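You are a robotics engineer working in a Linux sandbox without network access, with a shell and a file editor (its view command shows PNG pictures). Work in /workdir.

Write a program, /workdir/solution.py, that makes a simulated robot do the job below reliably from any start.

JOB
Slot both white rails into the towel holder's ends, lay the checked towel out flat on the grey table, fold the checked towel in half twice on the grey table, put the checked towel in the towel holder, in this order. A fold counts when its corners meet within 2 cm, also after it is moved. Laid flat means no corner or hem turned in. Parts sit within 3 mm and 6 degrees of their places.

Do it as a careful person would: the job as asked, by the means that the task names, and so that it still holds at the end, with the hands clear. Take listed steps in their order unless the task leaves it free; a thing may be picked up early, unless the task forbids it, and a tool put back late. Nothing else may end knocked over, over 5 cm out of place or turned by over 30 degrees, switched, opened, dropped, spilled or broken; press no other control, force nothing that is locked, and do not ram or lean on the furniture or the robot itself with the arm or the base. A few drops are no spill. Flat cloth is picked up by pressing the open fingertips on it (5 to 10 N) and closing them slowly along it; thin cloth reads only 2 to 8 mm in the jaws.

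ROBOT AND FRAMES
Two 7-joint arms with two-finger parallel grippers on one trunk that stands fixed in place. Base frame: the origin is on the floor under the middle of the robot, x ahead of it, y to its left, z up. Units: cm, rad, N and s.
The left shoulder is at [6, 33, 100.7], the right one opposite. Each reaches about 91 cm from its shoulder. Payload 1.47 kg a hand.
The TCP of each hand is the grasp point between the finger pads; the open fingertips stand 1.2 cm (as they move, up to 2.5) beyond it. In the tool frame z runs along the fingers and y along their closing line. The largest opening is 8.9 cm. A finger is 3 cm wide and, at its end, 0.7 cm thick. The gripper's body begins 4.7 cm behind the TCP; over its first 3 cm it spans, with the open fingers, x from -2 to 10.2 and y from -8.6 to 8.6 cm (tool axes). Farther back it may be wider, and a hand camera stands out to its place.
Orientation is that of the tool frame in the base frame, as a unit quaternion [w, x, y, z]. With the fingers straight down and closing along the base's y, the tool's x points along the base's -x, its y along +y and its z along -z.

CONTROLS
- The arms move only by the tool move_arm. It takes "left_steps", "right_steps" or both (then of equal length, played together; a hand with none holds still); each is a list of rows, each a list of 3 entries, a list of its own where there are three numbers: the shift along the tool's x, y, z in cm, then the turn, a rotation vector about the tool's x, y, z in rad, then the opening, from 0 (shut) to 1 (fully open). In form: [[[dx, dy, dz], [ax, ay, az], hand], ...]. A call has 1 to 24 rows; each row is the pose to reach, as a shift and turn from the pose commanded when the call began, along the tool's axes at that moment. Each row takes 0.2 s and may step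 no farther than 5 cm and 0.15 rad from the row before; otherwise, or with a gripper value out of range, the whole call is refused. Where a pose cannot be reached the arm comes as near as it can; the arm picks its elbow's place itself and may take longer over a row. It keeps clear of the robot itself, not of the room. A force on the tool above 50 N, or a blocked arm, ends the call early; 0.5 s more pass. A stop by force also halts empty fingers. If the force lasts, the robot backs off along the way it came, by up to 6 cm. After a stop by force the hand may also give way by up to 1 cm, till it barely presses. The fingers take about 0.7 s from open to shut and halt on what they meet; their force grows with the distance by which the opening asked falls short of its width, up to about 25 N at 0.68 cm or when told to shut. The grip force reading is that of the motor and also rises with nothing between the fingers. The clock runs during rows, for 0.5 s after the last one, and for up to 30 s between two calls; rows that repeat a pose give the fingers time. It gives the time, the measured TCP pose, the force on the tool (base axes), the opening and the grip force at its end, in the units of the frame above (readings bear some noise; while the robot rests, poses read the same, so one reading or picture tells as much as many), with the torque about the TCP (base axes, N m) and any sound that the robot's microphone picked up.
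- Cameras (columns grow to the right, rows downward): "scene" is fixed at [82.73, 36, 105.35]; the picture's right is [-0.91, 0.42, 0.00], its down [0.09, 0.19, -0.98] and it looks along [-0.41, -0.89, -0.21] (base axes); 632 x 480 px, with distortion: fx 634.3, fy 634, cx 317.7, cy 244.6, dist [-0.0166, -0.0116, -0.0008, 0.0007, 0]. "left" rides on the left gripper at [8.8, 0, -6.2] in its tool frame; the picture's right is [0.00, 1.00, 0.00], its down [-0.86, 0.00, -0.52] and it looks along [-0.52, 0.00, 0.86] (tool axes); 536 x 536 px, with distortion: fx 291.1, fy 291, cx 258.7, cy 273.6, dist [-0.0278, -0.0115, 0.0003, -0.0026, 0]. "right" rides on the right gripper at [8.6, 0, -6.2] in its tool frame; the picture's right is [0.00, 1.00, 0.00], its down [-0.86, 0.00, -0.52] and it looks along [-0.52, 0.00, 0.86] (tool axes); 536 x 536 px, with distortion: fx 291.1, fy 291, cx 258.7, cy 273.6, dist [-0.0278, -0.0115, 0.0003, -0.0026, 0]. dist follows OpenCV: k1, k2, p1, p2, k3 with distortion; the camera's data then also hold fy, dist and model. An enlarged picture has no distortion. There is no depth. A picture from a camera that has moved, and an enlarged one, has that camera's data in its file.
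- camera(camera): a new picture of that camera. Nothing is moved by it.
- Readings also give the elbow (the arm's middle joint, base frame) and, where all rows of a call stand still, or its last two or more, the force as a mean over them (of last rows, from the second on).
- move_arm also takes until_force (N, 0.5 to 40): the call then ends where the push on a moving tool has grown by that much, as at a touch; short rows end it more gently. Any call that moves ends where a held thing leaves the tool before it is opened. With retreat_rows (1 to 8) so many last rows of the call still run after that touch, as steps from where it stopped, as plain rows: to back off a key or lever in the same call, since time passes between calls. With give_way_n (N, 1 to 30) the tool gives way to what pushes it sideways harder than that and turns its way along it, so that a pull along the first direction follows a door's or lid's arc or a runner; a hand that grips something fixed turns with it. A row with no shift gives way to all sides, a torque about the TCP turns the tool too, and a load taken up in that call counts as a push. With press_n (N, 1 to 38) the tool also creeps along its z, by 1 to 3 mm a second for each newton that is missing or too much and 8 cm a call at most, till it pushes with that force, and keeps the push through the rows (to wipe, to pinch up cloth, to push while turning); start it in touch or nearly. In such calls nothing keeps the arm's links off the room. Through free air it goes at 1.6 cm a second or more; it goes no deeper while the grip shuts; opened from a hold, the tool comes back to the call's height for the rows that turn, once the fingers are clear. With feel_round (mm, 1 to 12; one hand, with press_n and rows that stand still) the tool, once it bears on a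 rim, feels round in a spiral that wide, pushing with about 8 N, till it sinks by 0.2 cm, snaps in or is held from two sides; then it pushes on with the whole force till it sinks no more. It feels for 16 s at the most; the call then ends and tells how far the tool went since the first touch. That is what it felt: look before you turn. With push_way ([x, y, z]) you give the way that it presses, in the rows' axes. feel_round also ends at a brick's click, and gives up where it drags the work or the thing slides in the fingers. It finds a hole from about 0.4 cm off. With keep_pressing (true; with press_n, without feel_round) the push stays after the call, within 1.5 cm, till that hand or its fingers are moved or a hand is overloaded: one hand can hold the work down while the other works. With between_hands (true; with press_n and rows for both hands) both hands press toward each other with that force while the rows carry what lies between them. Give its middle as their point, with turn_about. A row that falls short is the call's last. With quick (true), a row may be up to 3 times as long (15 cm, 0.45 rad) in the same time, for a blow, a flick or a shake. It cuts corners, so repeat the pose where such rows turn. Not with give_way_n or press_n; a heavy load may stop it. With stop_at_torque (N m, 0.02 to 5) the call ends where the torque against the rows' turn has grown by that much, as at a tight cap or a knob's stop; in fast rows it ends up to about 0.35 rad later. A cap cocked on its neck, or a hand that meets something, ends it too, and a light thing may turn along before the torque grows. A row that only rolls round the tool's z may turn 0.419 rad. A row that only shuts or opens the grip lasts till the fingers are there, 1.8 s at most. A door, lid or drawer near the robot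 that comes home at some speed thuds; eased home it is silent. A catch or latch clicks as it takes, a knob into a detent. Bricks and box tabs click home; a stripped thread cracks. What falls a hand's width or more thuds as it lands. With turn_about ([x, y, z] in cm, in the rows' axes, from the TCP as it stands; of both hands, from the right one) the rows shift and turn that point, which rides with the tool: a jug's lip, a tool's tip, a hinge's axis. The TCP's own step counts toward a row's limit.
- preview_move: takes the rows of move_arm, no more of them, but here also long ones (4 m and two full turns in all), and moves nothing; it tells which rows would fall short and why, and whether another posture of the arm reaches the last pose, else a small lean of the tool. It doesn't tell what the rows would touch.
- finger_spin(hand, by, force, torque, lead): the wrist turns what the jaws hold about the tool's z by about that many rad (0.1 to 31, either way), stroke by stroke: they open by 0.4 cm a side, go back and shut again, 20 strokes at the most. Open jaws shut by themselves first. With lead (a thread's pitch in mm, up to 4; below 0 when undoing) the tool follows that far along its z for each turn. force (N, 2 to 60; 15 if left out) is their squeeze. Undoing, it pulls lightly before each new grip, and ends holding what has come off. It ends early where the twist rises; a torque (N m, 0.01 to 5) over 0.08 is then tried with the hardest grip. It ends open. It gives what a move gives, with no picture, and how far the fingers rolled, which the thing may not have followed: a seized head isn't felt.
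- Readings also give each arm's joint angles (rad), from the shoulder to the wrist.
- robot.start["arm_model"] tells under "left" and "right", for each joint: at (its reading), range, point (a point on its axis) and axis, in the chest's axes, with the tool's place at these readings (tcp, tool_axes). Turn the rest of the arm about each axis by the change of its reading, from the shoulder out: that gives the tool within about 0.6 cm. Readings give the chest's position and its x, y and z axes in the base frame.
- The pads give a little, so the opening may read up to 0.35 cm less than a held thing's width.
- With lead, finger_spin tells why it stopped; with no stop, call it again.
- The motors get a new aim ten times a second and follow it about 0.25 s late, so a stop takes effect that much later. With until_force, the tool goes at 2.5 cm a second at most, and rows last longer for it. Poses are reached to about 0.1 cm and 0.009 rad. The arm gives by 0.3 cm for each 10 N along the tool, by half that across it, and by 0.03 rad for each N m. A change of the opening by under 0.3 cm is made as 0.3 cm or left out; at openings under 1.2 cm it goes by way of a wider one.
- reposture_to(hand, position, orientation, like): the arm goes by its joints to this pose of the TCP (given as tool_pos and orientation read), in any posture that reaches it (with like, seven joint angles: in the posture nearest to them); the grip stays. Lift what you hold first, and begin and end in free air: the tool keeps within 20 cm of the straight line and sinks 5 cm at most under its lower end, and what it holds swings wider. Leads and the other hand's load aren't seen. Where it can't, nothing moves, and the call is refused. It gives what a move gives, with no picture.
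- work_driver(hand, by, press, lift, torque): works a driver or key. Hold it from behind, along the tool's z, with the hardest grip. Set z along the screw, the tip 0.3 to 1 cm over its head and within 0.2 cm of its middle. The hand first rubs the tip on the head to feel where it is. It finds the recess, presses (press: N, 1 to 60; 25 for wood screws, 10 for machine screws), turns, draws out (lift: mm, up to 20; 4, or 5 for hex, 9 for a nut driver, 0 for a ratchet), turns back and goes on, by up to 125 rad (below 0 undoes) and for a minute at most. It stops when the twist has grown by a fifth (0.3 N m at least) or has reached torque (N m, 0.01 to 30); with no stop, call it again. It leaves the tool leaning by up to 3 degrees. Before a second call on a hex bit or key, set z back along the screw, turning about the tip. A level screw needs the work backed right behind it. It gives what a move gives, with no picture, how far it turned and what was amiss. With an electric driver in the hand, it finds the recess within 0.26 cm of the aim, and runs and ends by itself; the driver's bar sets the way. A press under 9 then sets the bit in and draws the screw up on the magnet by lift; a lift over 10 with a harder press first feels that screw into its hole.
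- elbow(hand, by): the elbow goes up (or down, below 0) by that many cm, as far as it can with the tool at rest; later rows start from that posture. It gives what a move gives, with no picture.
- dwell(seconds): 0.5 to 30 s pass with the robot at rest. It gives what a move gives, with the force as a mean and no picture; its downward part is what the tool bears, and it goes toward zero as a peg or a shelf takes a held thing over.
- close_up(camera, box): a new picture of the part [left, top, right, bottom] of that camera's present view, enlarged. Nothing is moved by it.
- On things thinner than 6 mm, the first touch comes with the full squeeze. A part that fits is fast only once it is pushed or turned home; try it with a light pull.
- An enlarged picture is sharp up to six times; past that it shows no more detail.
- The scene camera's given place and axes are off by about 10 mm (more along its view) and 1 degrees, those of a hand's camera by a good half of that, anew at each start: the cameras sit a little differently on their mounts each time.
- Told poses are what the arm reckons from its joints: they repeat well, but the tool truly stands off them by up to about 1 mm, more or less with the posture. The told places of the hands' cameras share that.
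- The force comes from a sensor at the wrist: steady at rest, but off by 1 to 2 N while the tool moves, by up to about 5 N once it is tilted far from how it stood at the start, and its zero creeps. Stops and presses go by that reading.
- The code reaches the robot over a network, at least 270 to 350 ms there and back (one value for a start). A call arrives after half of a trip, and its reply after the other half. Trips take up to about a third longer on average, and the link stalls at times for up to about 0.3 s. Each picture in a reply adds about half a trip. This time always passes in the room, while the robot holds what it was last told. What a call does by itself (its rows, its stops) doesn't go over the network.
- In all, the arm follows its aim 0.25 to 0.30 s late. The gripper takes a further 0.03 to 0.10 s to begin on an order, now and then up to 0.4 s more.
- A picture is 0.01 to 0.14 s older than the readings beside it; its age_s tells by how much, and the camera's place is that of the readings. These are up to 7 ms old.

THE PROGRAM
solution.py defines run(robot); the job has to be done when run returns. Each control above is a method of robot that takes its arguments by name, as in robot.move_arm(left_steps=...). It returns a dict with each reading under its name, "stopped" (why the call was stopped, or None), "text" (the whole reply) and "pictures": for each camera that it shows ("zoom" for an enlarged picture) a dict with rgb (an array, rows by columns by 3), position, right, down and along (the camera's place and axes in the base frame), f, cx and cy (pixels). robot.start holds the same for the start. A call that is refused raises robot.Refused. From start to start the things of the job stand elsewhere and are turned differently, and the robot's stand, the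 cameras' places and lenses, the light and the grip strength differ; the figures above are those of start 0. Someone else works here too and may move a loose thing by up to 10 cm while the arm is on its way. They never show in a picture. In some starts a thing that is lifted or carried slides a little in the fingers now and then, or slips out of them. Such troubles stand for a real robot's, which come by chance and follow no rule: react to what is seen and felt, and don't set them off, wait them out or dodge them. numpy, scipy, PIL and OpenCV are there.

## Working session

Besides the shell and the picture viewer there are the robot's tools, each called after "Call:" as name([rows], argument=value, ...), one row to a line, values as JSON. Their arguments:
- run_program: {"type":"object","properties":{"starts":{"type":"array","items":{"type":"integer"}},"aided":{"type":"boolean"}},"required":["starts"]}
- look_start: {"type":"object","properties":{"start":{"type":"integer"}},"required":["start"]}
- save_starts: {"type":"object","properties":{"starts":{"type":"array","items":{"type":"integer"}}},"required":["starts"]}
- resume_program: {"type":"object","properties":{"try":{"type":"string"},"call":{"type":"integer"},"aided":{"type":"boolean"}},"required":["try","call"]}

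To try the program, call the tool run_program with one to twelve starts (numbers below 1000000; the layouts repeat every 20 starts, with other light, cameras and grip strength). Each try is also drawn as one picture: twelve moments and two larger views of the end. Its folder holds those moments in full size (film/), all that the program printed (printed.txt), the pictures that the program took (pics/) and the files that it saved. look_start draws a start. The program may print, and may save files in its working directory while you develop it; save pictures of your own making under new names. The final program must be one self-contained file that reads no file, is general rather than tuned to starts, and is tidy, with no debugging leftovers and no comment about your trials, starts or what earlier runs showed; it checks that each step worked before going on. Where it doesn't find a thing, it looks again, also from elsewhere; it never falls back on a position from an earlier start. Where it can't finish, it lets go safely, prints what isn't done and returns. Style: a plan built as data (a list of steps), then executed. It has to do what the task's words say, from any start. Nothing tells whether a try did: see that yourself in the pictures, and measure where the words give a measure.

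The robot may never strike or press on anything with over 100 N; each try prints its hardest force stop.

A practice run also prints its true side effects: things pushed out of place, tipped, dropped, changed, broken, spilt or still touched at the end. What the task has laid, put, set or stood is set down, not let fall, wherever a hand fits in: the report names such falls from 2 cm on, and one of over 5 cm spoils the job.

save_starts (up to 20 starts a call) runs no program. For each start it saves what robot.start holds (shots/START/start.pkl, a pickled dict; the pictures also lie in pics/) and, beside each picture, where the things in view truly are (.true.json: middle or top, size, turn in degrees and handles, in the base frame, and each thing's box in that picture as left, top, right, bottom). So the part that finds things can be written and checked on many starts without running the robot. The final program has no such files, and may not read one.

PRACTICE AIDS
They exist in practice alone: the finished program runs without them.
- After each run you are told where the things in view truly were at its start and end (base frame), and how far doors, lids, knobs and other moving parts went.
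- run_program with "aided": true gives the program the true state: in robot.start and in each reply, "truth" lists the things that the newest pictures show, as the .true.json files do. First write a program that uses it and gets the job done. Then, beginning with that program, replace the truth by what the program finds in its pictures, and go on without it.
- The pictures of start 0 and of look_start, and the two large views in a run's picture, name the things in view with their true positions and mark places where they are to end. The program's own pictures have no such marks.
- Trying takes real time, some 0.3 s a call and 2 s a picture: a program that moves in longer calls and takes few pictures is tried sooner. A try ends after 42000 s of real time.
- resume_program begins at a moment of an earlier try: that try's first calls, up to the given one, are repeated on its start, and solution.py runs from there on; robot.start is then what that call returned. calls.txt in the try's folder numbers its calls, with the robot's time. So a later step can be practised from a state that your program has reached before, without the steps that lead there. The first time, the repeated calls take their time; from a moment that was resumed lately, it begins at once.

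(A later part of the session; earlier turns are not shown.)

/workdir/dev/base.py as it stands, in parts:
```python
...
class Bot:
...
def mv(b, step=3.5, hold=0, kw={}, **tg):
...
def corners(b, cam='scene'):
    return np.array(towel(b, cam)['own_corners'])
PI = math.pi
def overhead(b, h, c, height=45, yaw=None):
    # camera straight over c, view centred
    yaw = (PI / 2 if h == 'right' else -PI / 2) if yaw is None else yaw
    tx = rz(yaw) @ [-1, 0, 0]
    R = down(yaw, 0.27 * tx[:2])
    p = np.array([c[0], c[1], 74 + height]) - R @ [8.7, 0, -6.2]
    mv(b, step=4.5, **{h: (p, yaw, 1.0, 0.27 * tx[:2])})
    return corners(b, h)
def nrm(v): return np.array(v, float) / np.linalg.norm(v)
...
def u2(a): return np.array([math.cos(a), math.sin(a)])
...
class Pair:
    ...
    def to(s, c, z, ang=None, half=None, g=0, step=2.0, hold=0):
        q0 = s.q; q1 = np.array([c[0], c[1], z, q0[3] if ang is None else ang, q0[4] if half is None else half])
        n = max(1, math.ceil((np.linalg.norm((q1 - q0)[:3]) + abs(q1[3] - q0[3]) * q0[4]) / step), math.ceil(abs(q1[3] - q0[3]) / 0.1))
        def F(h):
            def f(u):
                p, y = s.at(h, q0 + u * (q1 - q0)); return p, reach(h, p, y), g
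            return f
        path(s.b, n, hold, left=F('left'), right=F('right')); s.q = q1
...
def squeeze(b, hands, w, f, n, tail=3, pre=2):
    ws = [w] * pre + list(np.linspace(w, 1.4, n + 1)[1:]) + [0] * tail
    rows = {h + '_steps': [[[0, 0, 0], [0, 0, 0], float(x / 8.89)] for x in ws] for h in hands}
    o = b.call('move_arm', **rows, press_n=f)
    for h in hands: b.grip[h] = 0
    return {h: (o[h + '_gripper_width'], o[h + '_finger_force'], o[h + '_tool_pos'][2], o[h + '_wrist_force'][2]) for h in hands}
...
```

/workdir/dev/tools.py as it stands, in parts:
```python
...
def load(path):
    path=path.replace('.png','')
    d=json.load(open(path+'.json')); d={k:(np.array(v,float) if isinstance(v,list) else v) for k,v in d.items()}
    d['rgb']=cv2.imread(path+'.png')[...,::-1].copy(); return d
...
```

View /workdir/tmp/m.png

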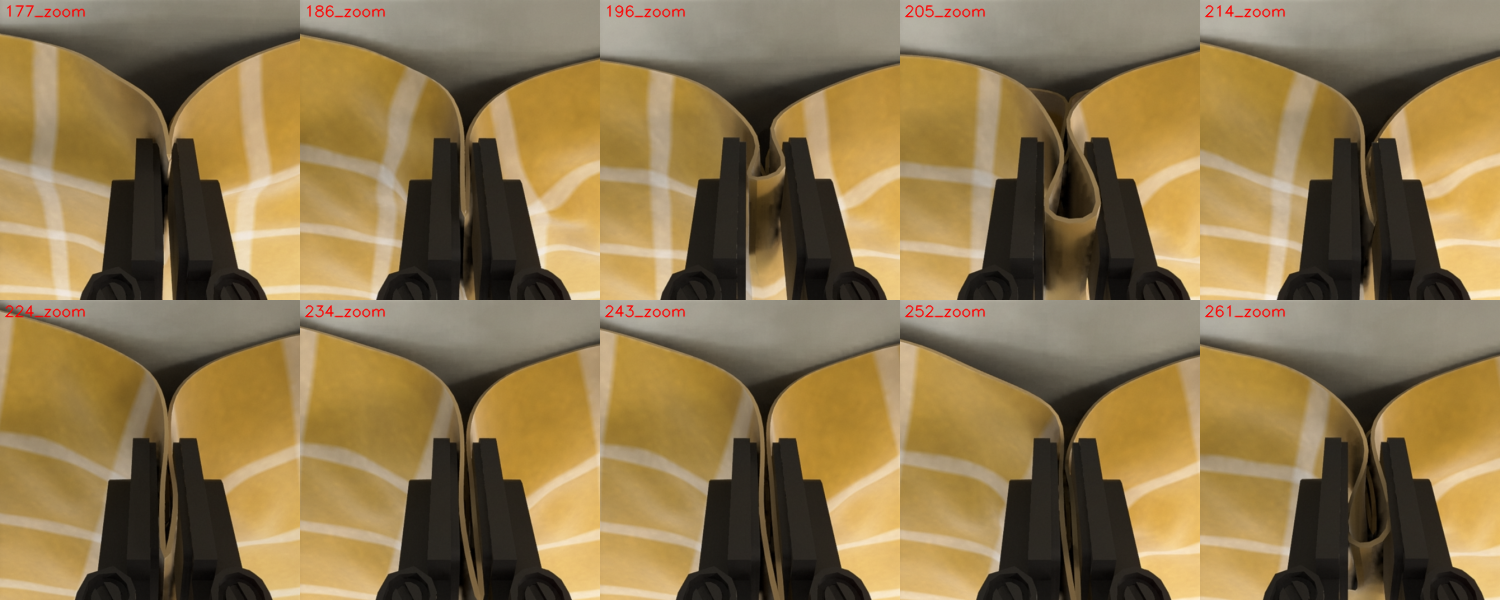

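```bash
cd /workdir && ls && cat dev/base.py && ls dev runs
```

```text
dev
pics
runs
shots
solution.py
start0
tmp
import math, time, pickle
import numpy as np, cv2
from scipy.spatial.transform import Rotation as Rot

DOWN = np.diag([-1.0, 1.0, -1.0])
def rz(a): return Rot.from_euler('z', a).as_matrix()
def down(yaw=0.0, lean=(0, 0)):
    # lean: the fingers point that many rad toward (x, y)
    return Rot.from_rotvec([lean[1], -lean[0], 0]).as_matrix() @ rz(yaw) @ DOWN

class Bot:
    def __init__(s, robot):
        s.r = robot; s.last = robot.start; s.n = 0
        s.grip = {h: min(1.0, s.last[h + '_gripper_width'] / 8.89) if s.last[h + '_gripper_width'] > 1.6 else 0.0 for h in ('left', 'right')}
    def pose(s, h):
        q = s.last[h + '_orientation']
        return np.array(s.last[h + '_tool_pos'], float), Rot.from_quat([q[1], q[2], q[3], q[0]]).as_matrix()
    def call(s, name, **kw):
        t = time.time()
        out = getattr(s.r, name)(**kw)
        if 'left_tool_pos' in out or 'right_tool_pos' in out: s.last = {**s.last, **out}
        if out.get("stopped"): print("STOP", out["stopped"])
        return out
    def go(s, step=4.0, turn=0.12, hold=0, **tg):
        kw = {k: tg.pop(k) for k in list(tg) if k not in ('left', 'right')}
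        n = 1; P = {}
        for h, (p, R, g) in tg.items():
            p0, R0 = s.pose(h)
            p = p0 if p is None else np.array(p, float); R = R0 if R is None else R
            rv = Rot.from_matrix(R0.T @ R).as_rotvec()
            P[h] = (p0, R0, p, rv, s.grip[h] if g is None else g)
            n = max(n, math.ceil(np.linalg.norm(p - p0) / step), math.ceil(np.linalg.norm(rv) / turn))
        us = [(i + 1) / n for i in range(n)] + [1.0] * hold
        for k in range(0, len(us), 24):
            rows = {}
            for h, (p0, R0, p, rv, g) in P.items():
                pc, Rc = s.pose(h)
                rows[h + '_steps'] = [[(Rc.T @ (p0 + u * (p - p0) - pc)).tolist(), Rot.from_matrix(Rc.T @ R0 @ Rot.from_rotvec(u * rv).as_matrix()).as_rotvec().tolist(), g] for u in us[k:k + 24]]
                s.grip[h] = g
            out = s.call('move_arm', **rows, **kw)
            if out['stopped']: break
        for h in P: print('   ', h, s.last[h + '_tool_pos'], 'want', np.round(P[h][2], 2), 'F', s.last[h + '_wrist_force'], 'w', s.last[h + '_gripper_width'])
        return out
def thing(out, name):
    return [t for t in out['truth'] if t['name'] == name]
def project(pic, P):
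    d = np.atleast_2d(P) - pic['position']
    z = d @ pic['along']; x = d @ pic['right'] / z; y = d @ pic['down'] / z
    if 'dist' in pic:
        k1, k2, p1, p2, k3 = pic['dist']; r2 = x * x + y * y; q = 1 + k1 * r2 + k2 * r2 ** 2 + k3 * r2 ** 3
        x, y = x * q + 2 * p1 * x * y + p2 * (r2 + 2 * x * x), y * q + p1 * (r2 + 2 * y * y) + 2 * p2 * x * y
    return np.stack([pic['f'] * x + pic['cx'], pic.get('fy', pic['f']) * y + pic['cy']], -1)
def zoom_at(b, cam, pic, P, half=45):
    u, v = project(pic, P)[0]; H, W = pic['rgb'].shape[:2]
    u = np.clip(u, half, W - half); v = np.clip(v, half, H - half)
    return b.call('close_up', camera=cam, box=[int(u - half), int(v - half), int(u + half), int(v + half)])
def towel(b, cam='scene'):
    o = b.call('camera', camera=cam)
    t = thing(o, 'checked towel'); print('    TOWEL', t and {k: t[0][k] for k in ('own_corners', 'lies_open', 'top_z')})
    return t and t[0]
SH = {'left': np.array([6, 33, 100.7]), 'right': np.array([6, -33, 100.7])}
def wrist_dist(h, p, R):
    d = np.array(p) - 24.68 * R[:, 2] - SH[h]; a = d @ R[:, 2]
    return math.hypot(a, math.sqrt(max(d @ d - a * a, 0)) - 7.6)
def reach(h, p, yaw, extra=(0, 0), lim=62):
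    u = (np.array(p) - SH[h])[:2]; u = u / np.linalg.norm(u)
    for a in np.arange(0, 1.8, 0.02):
        R = down(yaw, a * u + np.array(extra))
        if wrist_dist(h, p, R) < lim: break
    return R
def path(b, n, hold=0, kw={}, **f):
    # f[h](u) -> (p, R, g)
    us = [(i + 1) / n for i in range(n)] + [1.0] * hold
    for k in range(0, len(us), 24):
        rows = {}
        for h in f:
            pc, Rc = b.pose(h); rows[h + '_steps'] = []
            for u in us[k:k + 24]:
                p, R, g = f[h](u); g = b.grip[h] if g is None else g
                rows[h + '_steps'].append([(Rc.T @ (np.array(p) - pc)).tolist(), Rot.from_matrix(Rc.T @ R).as_rotvec().tolist(), float(g)])
            b.grip[h] = g
        out = b.call('move_arm', **rows, **kw)
        if out["stopped"] or "short" in out["text"]: print([l for l in out["text"].split("\n") if "short" in l or "stop" in l]); break
    for h in f:
      if np.linalg.norm(f[h](1)[0] - np.array(b.last[h + '_tool_pos'])) > 0.5 or np.linalg.norm(b.last[h + '_wrist_force']) > 2.5: print('   ', h, b.last[h + '_tool_pos'], 'want', np.round(f[h](1)[0], 2), 'F', b.last[h + '_wrist_force'], 'w', b.last[h + '_gripper_width'])
def state(b, h):
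    p, R = b.pose(h); z = R[:, 2]; a = math.acos(min(1, -z[2])); lean = z[:2] / max(1e-9, np.linalg.norm(z[:2])) * a
    Y = down(0, lean).T @ R; yaw = -math.atan2(Y[1, 0], Y[0, 0])
    az = math.atan2(*(p - SH[h])[1::-1]); yaw = az + (yaw - az) % (2 * math.pi)
    return p, yaw, lean
def mv(b, step=3.5, hold=0, kw={}, **tg):
    # tg[h] = (p, yaw, g[, extra lean]); leans by itself for reach
    f = {}; n = 1
    for h, t in tg.items():
        p0, y0, l0 = state(b, h); p1 = np.array(t[0], float); y1 = y0 if t[1] is None else t[1]
        az = math.atan2(*(p1 - SH[h])[1::-1]); y1 = az + (y1 - az) % (2 * math.pi)
        z = reach(h, p1, y1, t[3] if len(t) > 3 else (0, 0))[:, 2]; l1 = z[:2] / max(1e-9, np.linalg.norm(z[:2])) * math.acos(min(1, -z[2]))
        f[h] = lambda u, h=h, p0=p0, p1=p1, y0=y0, y1=y1, l0=l0, l1=l1, g=t[2]: (p0 + u * (p1 - p0), reach(h, p0 + u * (p1 - p0), y0 + u * (y1 - y0), l0 + u * (l1 - l0), 63.5), g)
        m = max(1, math.ceil(np.linalg.norm(p1 - p0) / step))
        while True:
            Rs = [b.pose(h)[1]] + [f[h]((i + 1) / m)[1] for i in range(m)]
            if max(Rot.from_matrix(a.T @ c).magnitude() for a, c in zip(Rs, Rs[1:])) < 0.135 or m > 90: break
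            m += 1
        n = max(n, m)
    path(b, n, hold, kw, **f)
def pinch(b, g=0.45, f=7, look=True, **tg):
    mv(b, **{h: ([k[0], k[1], 86], yaw, g) for h, (k, yaw) in tg.items()})
    if look:
        for h in tg: b.call('camera', camera=h)
    mv(b, **{h: ([k[0], k[1], 76.6], yaw, g) for h, (k, yaw) in tg.items()})
    rows = [[[0, 0, 0], [0, 0, 0], float(x)] for x in [g] + list(np.linspace(g, 0, 6))[1:]]
    o = b.call('move_arm', **{h + '_steps': rows for h in tg}, press_n=f)
    for h in tg:
        b.grip[h] = 0
        print('   pinch', h, o[h + '_tool_pos'], o[h + '_wrist_force'], o[h + '_gripper_width'], o[h + '_finger_force'], o['text'].split('t: ')[0])
def corners(b, cam='scene'):
    return np.array(towel(b, cam)['own_corners'])
PI = math.pi
def overhead(b, h, c, height=45, yaw=None):
    # camera straight over c, view centred
    yaw = (PI / 2 if h == 'right' else -PI / 2) if yaw is None else yaw
    tx = rz(yaw) @ [-1, 0, 0]
    R = down(yaw, 0.27 * tx[:2])
    p = np.array([c[0], c[1], 74 + height]) - R @ [8.7, 0, -6.2]
    mv(b, step=4.5, **{h: (p, yaw, 1.0, 0.27 * tx[:2])})
    return corners(b, h)
def nrm(v): return np.array(v, float) / np.linalg.norm(v)
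def pinch2(b, w=3.5, f=7, n=8, **tg):
    # tg[h] = (centre xy, yaw, shift xy while closing)
    g = w / 8.89
    mv(b, **{h: ([t[0][0], t[0][1], 84], t[1], g) for h, t in tg.items()})
    mv(b, **{h: ([t[0][0], t[0][1], 76.6], t[1], g) for h, t in tg.items()})
    rows = {}
    for h, t in tg.items():
        R = b.pose(h)[1]; s = R.T @ [t[2][0], t[2][1], 0]
        rows[h + '_steps'] = [[(s * u).tolist(), [0, 0, 0], float(g * (1 - u))] for u in [0] + list(np.linspace(0, 1, n + 1)[1:]) + [1, 1, 1]]
    o = b.call('move_arm', **rows, press_n=f)
    for h in tg:
        b.grip[h] = 0
        print('   pinch', h, o[h + '_tool_pos'], o[h + '_wrist_force'], o[h + '_gripper_width'], o[h + '_finger_force'], o['text'].split('t: ')[0])
def yaw_closing(d, near):
    # yaw whose closing line is d, nearest to near
    y = math.atan2(d[1], d[0]) - PI / 2
    return y + PI * round((near - y) / PI)
def jaws(b, h): b.call('close_up', camera=h, box=[140, 220, 380, 460])
def fold_path(b, ends, yaws, height, n=24, lean=(0, 0)):
    f = {}
    for h, p1 in ends.items():
        p0 = b.pose(h)[0]; p1 = np.array(p1, float)
        def F(u, p0=p0, p1=p1, h=h):
            p = p0 + (p1 - p0) * (1 - math.cos(PI * u)) / 2 + [0, 0, height * math.sin(PI * u)]
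            return p, reach(h, p, yaws[h], u * np.array(lean)), 0
        f[h] = F
    path(b, n, **f)
def u2(a): return np.array([math.cos(a), math.sin(a)])
def carry(b, c, ang, half, z, g=0, **k):
    # hands at c +- half along ang (left hand at +), cameras outward, closing across
    mv(b, left=([*(c + half * u2(ang)), z], ang + PI, g), right=([*(c - half * u2(ang)), z], ang, g), **k)
def crease_fold(b, A, B, drop, c_end, ang_end, way, w=5, inset=1.7, f=7):
    # A: right end of the crease, B: left end
    e = nrm(B - A); ang = math.atan2(e[1], e[0]); half = np.linalg.norm(B - A) / 2 - inset; c = (A + B) / 2
    carry(b, c, ang, half, 90, w / 8.89)
    pinch2(b, w=w, f=f, right=(c - half * e, ang, 0 * e), left=(c + half * e, ang + PI, 0 * e))
    top = 76.5 + drop - w / 2
    carry(b, c, ang, half, top + 2.5, step=2.5)
    d = way * u2(ang_end - PI / 2); L = drop - w / 2
    carry(b, c_end - (L + 3) * d, ang_end, half, top + 2.5, step=2, hold=4); corners(b)
    carry(b, c_end - (L + 2) * d, ang_end, half, top, step=1.5)
    carry(b, c_end - 4 * d, ang_end, half, 78.5, step=1.5); carry(b, c_end, ang_end, half, 77.5, step=1); corners(b)
    carry(b, c_end, ang_end, half, 77.5, 0.3, hold=2); carry(b, c_end, ang_end, half, 90, 0.3)
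class Pair:
    def __init__(s, b, c, ang, half, off):
        s.b, s.q, s.off = b, np.array([c[0], c[1], 76.6, ang, half]), off
    def at(s, h, q):
        p = np.array([*(q[:2] + (1 if h == 'left' else -1) * q[4] * u2(q[3])), q[2]])
        return p, q[3] + s.off[h]
    def to(s, c, z, ang=None, half=None, g=0, step=2.0, hold=0):
        q0 = s.q; q1 = np.array([c[0], c[1], z, q0[3] if ang is None else ang, q0[4] if half is None else half])
        n = max(1, math.ceil((np.linalg.norm((q1 - q0)[:3]) + abs(q1[3] - q0[3]) * q0[4]) / step), math.ceil(abs(q1[3] - q0[3]) / 0.1))
        def F(h):
            def f(u):
                p, y = s.at(h, q0 + u * (q1 - q0)); return p, reach(h, p, y), g
            return f
        path(s.b, n, hold, left=F('left'), right=F('right')); s.q = q1
def crease_fold(b, A, B, drop, c_end, ang_end, way, off, w=5, inset=1.7, f=7):
    e = nrm(B - A); ang = math.atan2(e[1], e[0]); half = np.linalg.norm(B - A) / 2 - inset; c = (A + B) / 2
    mv(b, right=([*(c - (half + 6) * e), 92], ang + off['right'], w / 8.89), left=([*(c + (half + 6) * e), 92], ang + off['left'], w / 8.89))
    pinch2(b, w=w, f=f, right=(c - half * e, ang + off['right'], 0 * e), left=(c + half * e, ang + off['left'], 0 * e))
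    P = Pair(b, c, ang, half, off)
    top = 76.5 + drop - w / 2
    P.to(c, top + 2.5, step=2.5)
    d = way * u2(ang_end - PI / 2); L = drop - w / 2
    P.to(c_end - (L + 9) * d, top + 2.5, ang_end, hold=4); corners(b)
    P.to(c_end - (L - 2) * d, top - 3, step=2); corners(b)
    P.to(c_end - 3 * d, 78.5, step=2); P.to(c_end, 77.5, step=1); corners(b)
    P.to(c_end, 77.5, g=0.3, hold=2); P.to(c_end, 90, g=0.3, step=4)
def squeeze(b, hands, w, f, n, tail=3, pre=2):
    ws = [w] * pre + list(np.linspace(w, 1.4, n + 1)[1:]) + [0] * tail
    rows = {h + '_steps': [[[0, 0, 0], [0, 0, 0], float(x / 8.89)] for x in ws] for h in hands}
    o = b.call('move_arm', **rows, press_n=f)
    for h in hands: b.grip[h] = 0
    return {h: (o[h + '_gripper_width'], o[h + '_finger_force'], o[h + '_tool_pos'][2], o[h + '_wrist_force'][2]) for h in hands}
def spread(b, hands, w, f, n):
    ws = [0] * 2 + list(np.linspace(1.4, w, n)) + [w]
    rows = {h + '_steps': [[[0, 0, 0], [0, 0, 0], float(x / 8.89)] for x in ws] for h in hands}
    o = b.call('move_arm', **rows, press_n=f)
    for h in hands: b.grip[h] = w / 8.89
dev:
base.py
e1.py
e2.py
e3.py
e4.py
e5.py
e6.py
e7.py
e8.py
last.sh
mont.py
tools.py

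runs:
002_start1
003_start0
004_start0
005_start4
006_start4
007_start4
008_start4
009_start4
010_start4
011_start4
012_start4
013_start4
014_start4
015_start4
016_start4
```

```bash
cd /workdir && cat dev/e8.py; cat dev/e7.py; cat dev/tools.py dev/mont.py dev/last.sh; grep RESULT runs/016_start4/printed.txt
```

```text
def run(robot):
    b = Bot(robot)
    C = corners(b, 'right')[:, :2]
    mv(b, right=([30, -35, 105], PI, 0.6))
    first = True
    for w, f, n in [(5, 7, 6), (7, 7, 8), (5, 12, 6), (7, 12, 8), (5, 4, 6), (7, 7, 16), (5, 7, 2), (5, 7, 14), (7, 10, 3), (6, 10, 8)]:
        A, B = (C[0] + C[3]) / 2, (C[1] + C[2]) / 2
        e = nrm(B - A); nn = np.array([e[1], -e[0]]); m = (A + B) / 2 - 2.3 * nn
        y = yaw_closing(e, 1.25 * PI)
        if first: mv(b, left=([*m, 90], y, w / 8.89)); first = False
        mv(b, left=([*m, 80], y, w / 8.89), hold=1); mv(b, left=([*m, 76.8 - 0.015 * w * w], y, w / 8.89))
        r = squeeze(b, ['left'], w, f, n)
        mv(b, left=([*m, 80], y, 0), hold=2); print('RESULT', w, f, n, r, b.last['left_gripper_width'], b.last['left_finger_force'])
        jaws(b, 'left')
        mv(b, left=([*m, 77], y, 0)); spread(b, ['left'], w, 4, 4)
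        mv(b, left=([*m, 80], y, w / 8.89))
        C = corners(b)[:, :2]
def run(robot):
    b = Bot(robot)
    C = corners(b, 'right')[:, :2]
    mv(b, right=([46, -20, 100], PI / 2, 0.6))
    crease_fold(b, (C[0] + C[3]) / 2, (C[1] + C[2]) / 2, 23.2, np.array([38, -12.]), PI * 0.75, -1, dict(left=0, right=0))
    mv(b, left=([30, 30, 105], None, 0.4))
    C = overhead(b, 'right', [45, -3], 35)[:, :2]
    A, B = (C[0] + C[3]) / 2, (C[1] + C[2]) / 2
    e = nrm(B - A); n = np.array([e[1], -e[0]]); m = (A + B) / 2
    mv(b, right=([33, -20, 100], PI * 1.25, 0.6))
    crease_fold(b, m - 23 * n, m, 16.6, np.array([38, -8.]), PI * 0.5, -1, dict(left=PI, right=PI))
    mv(b, left=([30, 30, 105], None, 0.4))
    C = overhead(b, 'right', [45, -8], 30)[:, :2]
import json, cv2, numpy as np, math
def load(path):
    path=path.replace('.png','')
    d=json.load(open(path+'.json')); d={k:(np.array(v,float) if isinstance(v,list) else v) for k,v in d.items()}
    d['rgb']=cv2.imread(path+'.png')[...,::-1].copy(); return d
def ray(pic,uv):
    uv=np.atleast_2d(np.array(uv,float))
    K=np.array([[pic['f'],0,pic['cx']],[0,pic.get('fy',pic['f']),pic['cy']],[0,0,1]])
    n=cv2.undistortPoints(uv.reshape(-1,1,2),K,np.array(pic.get('dist',np.zeros(5)),float)).reshape(-1,2)
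    return n[:,:1]*pic['right']+n[:,1:]*pic['down']+pic['along']
def plane(pic,uv,z):
    r=ray(pic,uv); return pic['position']+r*((z-pic['position'][2])/r[:,2])[:,None]
import sys, cv2, numpy as np, os
def mont(files, out, cols=3, h=536, label=True):
    ims=[]
    for f in files:
        im = cv2.imread(f) if isinstance(f,str) else f
        s=h/im.shape[0]; im=cv2.resize(im,None,fx=s,fy=s,interpolation=cv2.INTER_AREA if s<1 else cv2.INTER_CUBIC)
        if label and isinstance(f,str): cv2.putText(im,os.path.basename(f)[:-4],(4,16),0,0.5,(0,0,255),1,cv2.LINE_AA)
        ims.append(im)
    W=max(i.shape[1] for i in ims)
    ims=[cv2.copyMakeBorder(i[:h],0,h-min(h,i.shape[0]),0,W-i.shape[1],0) for i in ims]
    cols=min(cols,len(ims))
    while len(ims)%cols: ims.append(ims[0]*0)
    cv2.imwrite(out,np.vstack([np.hstack(ims[r:r+cols]) for r in range(0,len(ims),cols)]))
if __name__=='__main__':
    mont(sys.argv[4:], sys.argv[1], int(sys.argv[2]), int(sys.argv[3]))
#!/bin/bash
# usage: last.sh N cols height [exclude]
d=$(ls -d /workdir/runs/*/ | tail -1)
python3 /workdir/dev/mont.py /workdir/tmp/m.png $2 $3 $(ls $d/pics/*.png | grep -v -E "${4:-zzzz}" | tail -$1); date
RESULT 5 7 6 {'left': (0.44, 3.7, 76.76, 6.5)} 0.32 28.3
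RESULT 7 7 8 {'left': (0.48, 4.8, 76.77, 6.7)} 0.48 4.6
RESULT 5 12 6 {'left': (1.12, 27.7, 76.78, 11.1)} 1.12 27.2
RESULT 7 12 8 {'left': (1.28, 26.3, 76.79, 11.9)} 1.24 25.5
RESULT 5 4 6 {'left': (0.44, 4.9, 76.77, 3.6)} 0.44 4.8
RESULT 7 7 16 {'left': (0.52, 3.1, 76.76, 7.3)} 0.52 3.1
RESULT 5 7 2 {'left': (0.48, 4.5, 76.73, 7.4)} 0.48 4.1
RESULT 5 7 14 {'left': (0.48, 5.7, 76.74, 7.5)} 0.48 5.5
RESULT 7 10 3 {'left': (0.48, 5.3, 76.73, 10.0)} 0.48 5.6
RESULT 6 10 8 {'left': (1.12, 28.0, 76.8, 10.7)} 1.0 25.0
```

```bash
cd /workdir && python3 - <<'E'
import json,glob,numpy as np,cv2,math
f=sorted(glob.glob('shots/4/pics/*.true.json')); print(f)
print(json.dumps(json.load(open(f[-1])))[:3000])
E
ls tmp | head -50
```

```text
['shots/4/pics/000_left.true.json', 'shots/4/pics/000_right.true.json', 'shots/4/pics/000_scene.true.json']
{"time_s": 0.0, "things": [{"name": "towel holder", "centre": [43.1, -46.6, 76.5], "size": [23.0, 34.0, 5.0], "yaw": 74.0, "tilt": 0, "foot_top_z": [74.0, 79.0], "box": [145, 254, 385, 348]}, {"name": "white rail", "centre": [42.1, -50.1, 76.9], "size": [21.2, 1.4, 4.2], "yaw": 164.0, "tilt": 0, "foot_top_z": [74.8, 79.0], "box": [188, 268, 319, 305]}, {"name": "white rail", "centre": [44.1, -43.1, 76.9], "size": [21.2, 1.4, 4.2], "yaw": 164.0, "tilt": 0, "foot_top_z": [74.8, 79.0], "box": [190, 279, 330, 307]}, {"name": "checked towel", "centre": [46.0, -5.1, 76.3], "corners": [[42.2, 2.9, 74.5], [35.1, -11.4, 74.3], [56.9, -8.4, 78.8], [59.2, 3.3, 74.1]], "top_z": 80.1, "own_corners": [[36.2, -6.8, 74.1], [42.9, -14.6, 74.9], [59.2, 3.3, 74.1], [40.2, -8.6, 78.7]], "lies_open": 0.18, "box": [291, 346, 491, 491]}, {"name": "grey table", "top": [58.5, -18.0, 74.0], "size": [139.0, 78.0], "yaw": 90.0}, {"name": "towel holder", "top": [43.1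, -46.6, 74.8], "size": [21.0, 29.0], "yaw": 74.0}, {"name": "teal t-shirt", "centre": [60.6, -76.8, 77.6], "corners": [[51.0, -84.3, 74.8], [63.3, -85.8, 75.7], [72.2, -71.5, 75.0], [55.2, -70.7, 80.2]], "top_z": 84.8, "own_corners": [[62.0, -85.0, 74.6], [60.2, -78.1, 74.5], [71.0, -72.1, 74.5], [53.2, -82.5, 74.5]], "lies_open": 0.19, "neck": [63.1, -69.0, 75.0], "box": [69, 223, 144, 252]}]}
all_left0.png
all_left1.png
all_right0.png
all_right1.png
all_scene0.png
all_scene1.png
m.png
```

View /workdir/start0/pics/000_scene.png

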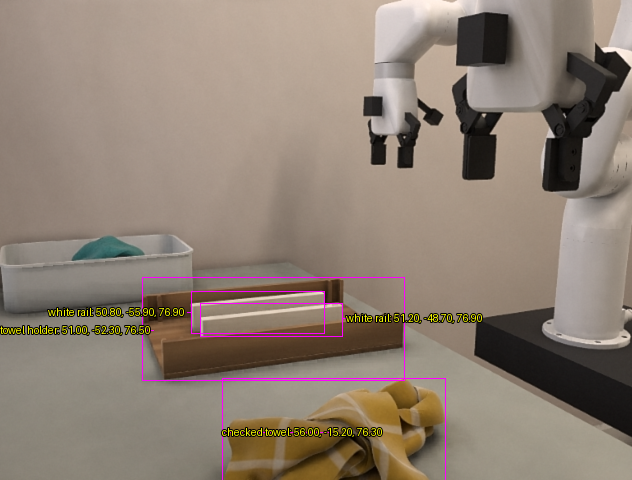

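```bash
cd /workdir && cat > dev/lay.py <<'E'
import json,glob,numpy as np,cv2,math
def things(s):
    T={}
    for f in sorted(glob.glob(f'/workdir/shots/{s}/pics/*.true.json')):
        for t in json.load(open(f))['things']:
            k=t['name']+('_top' if 'top' in t else '')
            if k=='white rail': k+=str(t['centre'])
            T[k]=t
    return T
def rect(c,sz,yaw):
    a=math.radians(yaw); R=np.array([[math.cos(a),-math.sin(a)],[math.sin(a),math.cos(a)]])
    return np.array(c[:2])+np.array([[1,1],[1,-1],[-1,-1],[-1,1]])*np.array(sz[:2])/2@R.T
if __name__=='__main__':
    ims=[]
    for s in range(20):
        T=things(s); im=np.full((230,340,3),255,np.uint8)
        px=lambda P:np.int32(np.stack([(70-np.atleast_2d(P)[:,1])*2,(115-np.atleast_2d(P)[:,0])*2],-1))
        for k,t in T.items():
            if 'size' in t: cv2.polylines(im,[px(rect(t.get('centre',t.get('top')),t['size'],t['yaw']))],True,(0,0,0) if 'table' in k else (0,80,160) if 'holder' in k else (200,100,0),1)
            elif 'corners' in t: cv2.polylines(im,[px(np.array(t['corners']))],True,(0,200,200),1)
        for y in (33,-33): cv2.circle(im,tuple(px([6,y])[0].tolist()),3,(0,0,255),-1); cv2.circle(im,tuple(px([6,y])[0].tolist()),144,(200,200,255),1)
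        cv2.putText(im,str(s),(3,14),0,.5,(0,0,255)); ims.append(im)
        print(s,[ (k,t.get('centre',t.get('top')),t.get('yaw')) for k,t in T.items() if 'rail' not in k and 'shirt' not in k and k!='towel holder_top'])
    cv2.imwrite('/workdir/tmp/m.png',np.vstack([np.hstack(ims[r:r+4]) for r in range(0,20,4)]))
E
python3 dev/lay.py
```

```text
0 [('towel holder', [51.0, -52.3, 76.5], -93.0), ('checked towel', [56.0, -15.2, 76.3], None), ('grey table_top', [68.5, -28.0, 74.0], 90.0), ('laundry tub', [60.1, 22.3, 78.2], -87.0)]
1 [('towel holder', [42.1, -55.4, 76.5], 78.0), ('checked towel', [46.0, -20.2, 76.3], None), ('grey table_top', [58.5, -33.0, 74.0], 90.0), ('laundry tub', [48.2, 17.4, 78.2], -79.0)]
2 [('towel holder', [44.4, -49.7, 76.5], 161.0), ('checked towel', [51.0, -15.1, 76.3], None), ('grey table_top', [63.5, -28.0, 74.0], 90.0), ('laundry tub', [73.4, 18.7, 78.2], -100.0)]
3 [('towel holder', [49.5, -47.7, 76.5], 12.0), ('checked towel', [46.0, -10.2, 76.3], None), ('grey table_top', [58.5, -23.0, 74.0], 90.0), ('laundry tub', [49.3, 24.9, 78.2], -104.0)]
4 [('towel holder', [43.1, -46.6, 76.5], 74.0), ('checked towel', [46.0, -5.1, 76.3], None), ('grey table_top', [58.5, -18.0, 74.0], 90.0)]
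5 [('towel holder', [48.4, -42.4, 76.5], 83.0), ('checked towel', [56.0, -10.1, 76.3], None), ('grey table_top', [68.5, -23.0, 74.0], 90.0)]
6 [('towel holder', [47.6, -45.7, 76.5], 161.0), ('checked towel', [46.0, -10.2, 76.3], None), ('grey table_top', [58.5, -23.0, 74.0], 90.0)]
7 [('towel holder', [59.2, -48.1, 76.5], -143.0), ('checked towel', [61.0, -10.1, 76.3], None), ('grey table_top', [73.5, -23.0, 74.0], 90.0)]
8 [('towel holder', [55.4, -29.6, 76.5], -128.0), ('checked towel', [61.0, -0.1, 76.3], None), ('grey table_top', [73.5, -13.0, 74.0], 90.0)]
9 [('towel holder', [41.6, -49.0, 76.5], -24.0), ('checked towel', [46.0, -10.1, 76.3], None), ('grey table_top', [58.5, -23.0, 74.0], 90.0), ('laundry tub', [59.1, 25.7, 78.2], -87.0)]
10 [('towel holder', [56.8, -55.3, 76.5], -102.0), ('checked towel', [51.0, -20.1, 76.3], None), ('grey table_top', [63.5, -33.0, 74.0], 90.0)]
11 [('towel holder', [55.1, -57.5, 76.5], 88.0), ('checked towel', [56.0, -20.2, 76.3], None), ('grey table_top', [68.5, -33.0, 74.0], 90.0)]
12 [('towel holder', [48.4, -33.4, 76.5], 101.0), ('checked towel', [56.0, -0.1, 76.3], None), ('grey table_top', [68.5, -13.0, 74.0], 90.0)]
13 [('towel holder', [47.0, -60.3, 76.5], 171.0), ('checked towel', [46.0, -25.1, 76.3], None), ('grey table_top', [58.5, -38.0, 74.0], 90.0), ('laundry tub', [54.3, 8.7, 78.2], -79.0)]
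14 [('towel holder', [48.7, -38.6, 76.5], -19.0), ('checked towel', [51.0, -5.1, 76.3], None), ('grey table_top', [63.5, -18.0, 74.0], 90.0)]
15 [('towel holder', [56.2, -51.6, 76.5], -74.0), ('checked towel', [51.0, -10.2, 76.3], None), ('grey table_top', [63.5, -23.0, 74.0], 90.0), ('laundry tub', [68.4, 27.6, 78.2], -117.0)]
16 [('towel holder', [44.7, -53.3, 76.5], 93.0), ('checked towel', [46.0, -15.2, 76.3], None), ('grey table_top', [58.5, -28.0, 74.0], 90.0)]
17 [('towel holder', [52.0, -41.1, 76.5], 90.0), ('checked towel', [46.0, -5.1, 76.3], None), ('grey table_top', [58.5, -18.0, 74.0], 90.0), ('laundry tub', [52.3, 28.8, 78.2], -66.0)]
18 [('towel holder', [50.9, -49.9, 76.5], 121.0), ('checked towel', [51.0, -10.2, 76.3], None), ('grey table_top', [63.5, -23.0, 74.0], 90.0)]
19 [('towel holder', [47.1, -39.7, 76.5], -130.0), ('checked towel', [51.0, -5.1, 76.3], None), ('grey table_top', [63.5, -18.0, 74.0], 90.0), ('laundry tub', [66.5, -77.6, 78.2], -90.0)]
```

View /workdir/tmp/m.png

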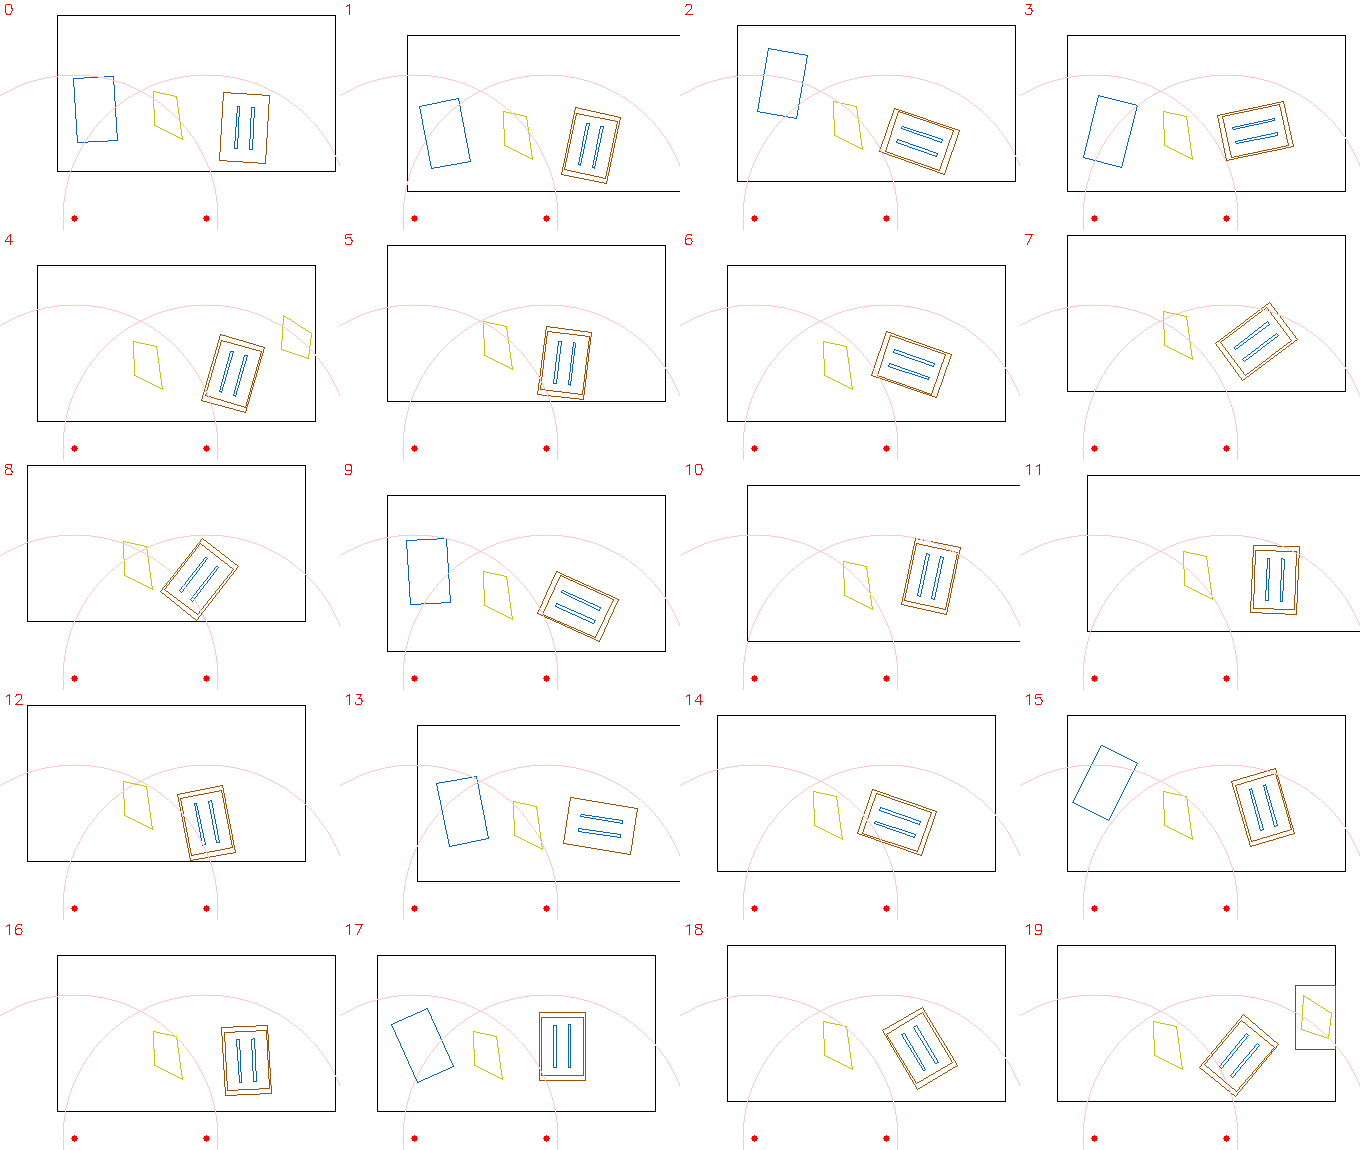

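```bash
cd /workdir && cat >> dev/base.py <<'E'
def grab(b, w=5, f=7, n=5, **tg):
    g = w / 8.89
    mv(b, hold=1, **{h: ([t[0][0], t[0][1], 81], t[1], g) for h, t in tg.items()})
    mv(b, **{h: ([t[0][0], t[0][1], 76.9 - 0.015 * w * w], t[1], g) for h, t in tg.items()})
    r = squeeze(b, list(tg), w, f, n); print('   grab', r); return r
def crease_fold(b, A, B, drop, c_end, ang_end, way, off, w=5, inset=2.0, f=7):
    e = nrm(B - A); ang = math.atan2(e[1], e[0]); half = np.linalg.norm(B - A) / 2 - inset; c = (A + B) / 2
    mv(b, right=([*(c - (half + 6) * e), 92], ang + off['right'], w / 8.89), left=([*(c + (half + 6) * e), 92], ang + off['left'], w / 8.89))
    grab(b, w=w, f=f, right=(c - half * e, ang + off['right']), left=(c + half * e, ang + off['left']))
    P = Pair(b, c, ang, half, off)
    top = 76.5 + drop - w / 2
    P.to(c, top + 2.5, step=2.5); print(b.last['left_gripper_width'], b.last['right_gripper_width'])
    d = way * u2(ang_end - PI / 2); L = drop - w / 2
    P.to(c_end - (L + 9) * d, top + 2.5, ang_end, hold=4); corners(b)
    P.to(c_end - (L - 2) * d, top - 3, step=2); corners(b)
    P.to(c_end - 3 * d, 78.5, step=2); P.to(c_end, 77.5, step=1); corners(b)
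    P.to(c_end, 77.5, g=0.3, hold=2); P.to(c_end, 90, g=0.3, step=4)
E
cat > dev/e9.py <<'E'
def run(robot):
    b = Bot(robot)
    C = corners(b, 'right')[:, :2]
    A, B = (C[0] + C[3]) / 2, (C[1] + C[2]) / 2
    e = nrm(B - A); n = np.array([e[1], -e[0]]); m = (A + B) / 2
    mv(b, right=([33, -20, 100], PI * 1.25, 0.6))
    crease_fold(b, m - 23 * n, m, 16.6, np.array([38, -8.]), PI * 0.5, -1, dict(left=PI, right=PI))
    mv(b, left=([30, 30, 105], None, 0.4))
    C = overhead(b, 'right', [45, -8], 30)[:, :2]
E
cat dev/base.py dev/e9.py > solution.py
```

```text
(no output)
```

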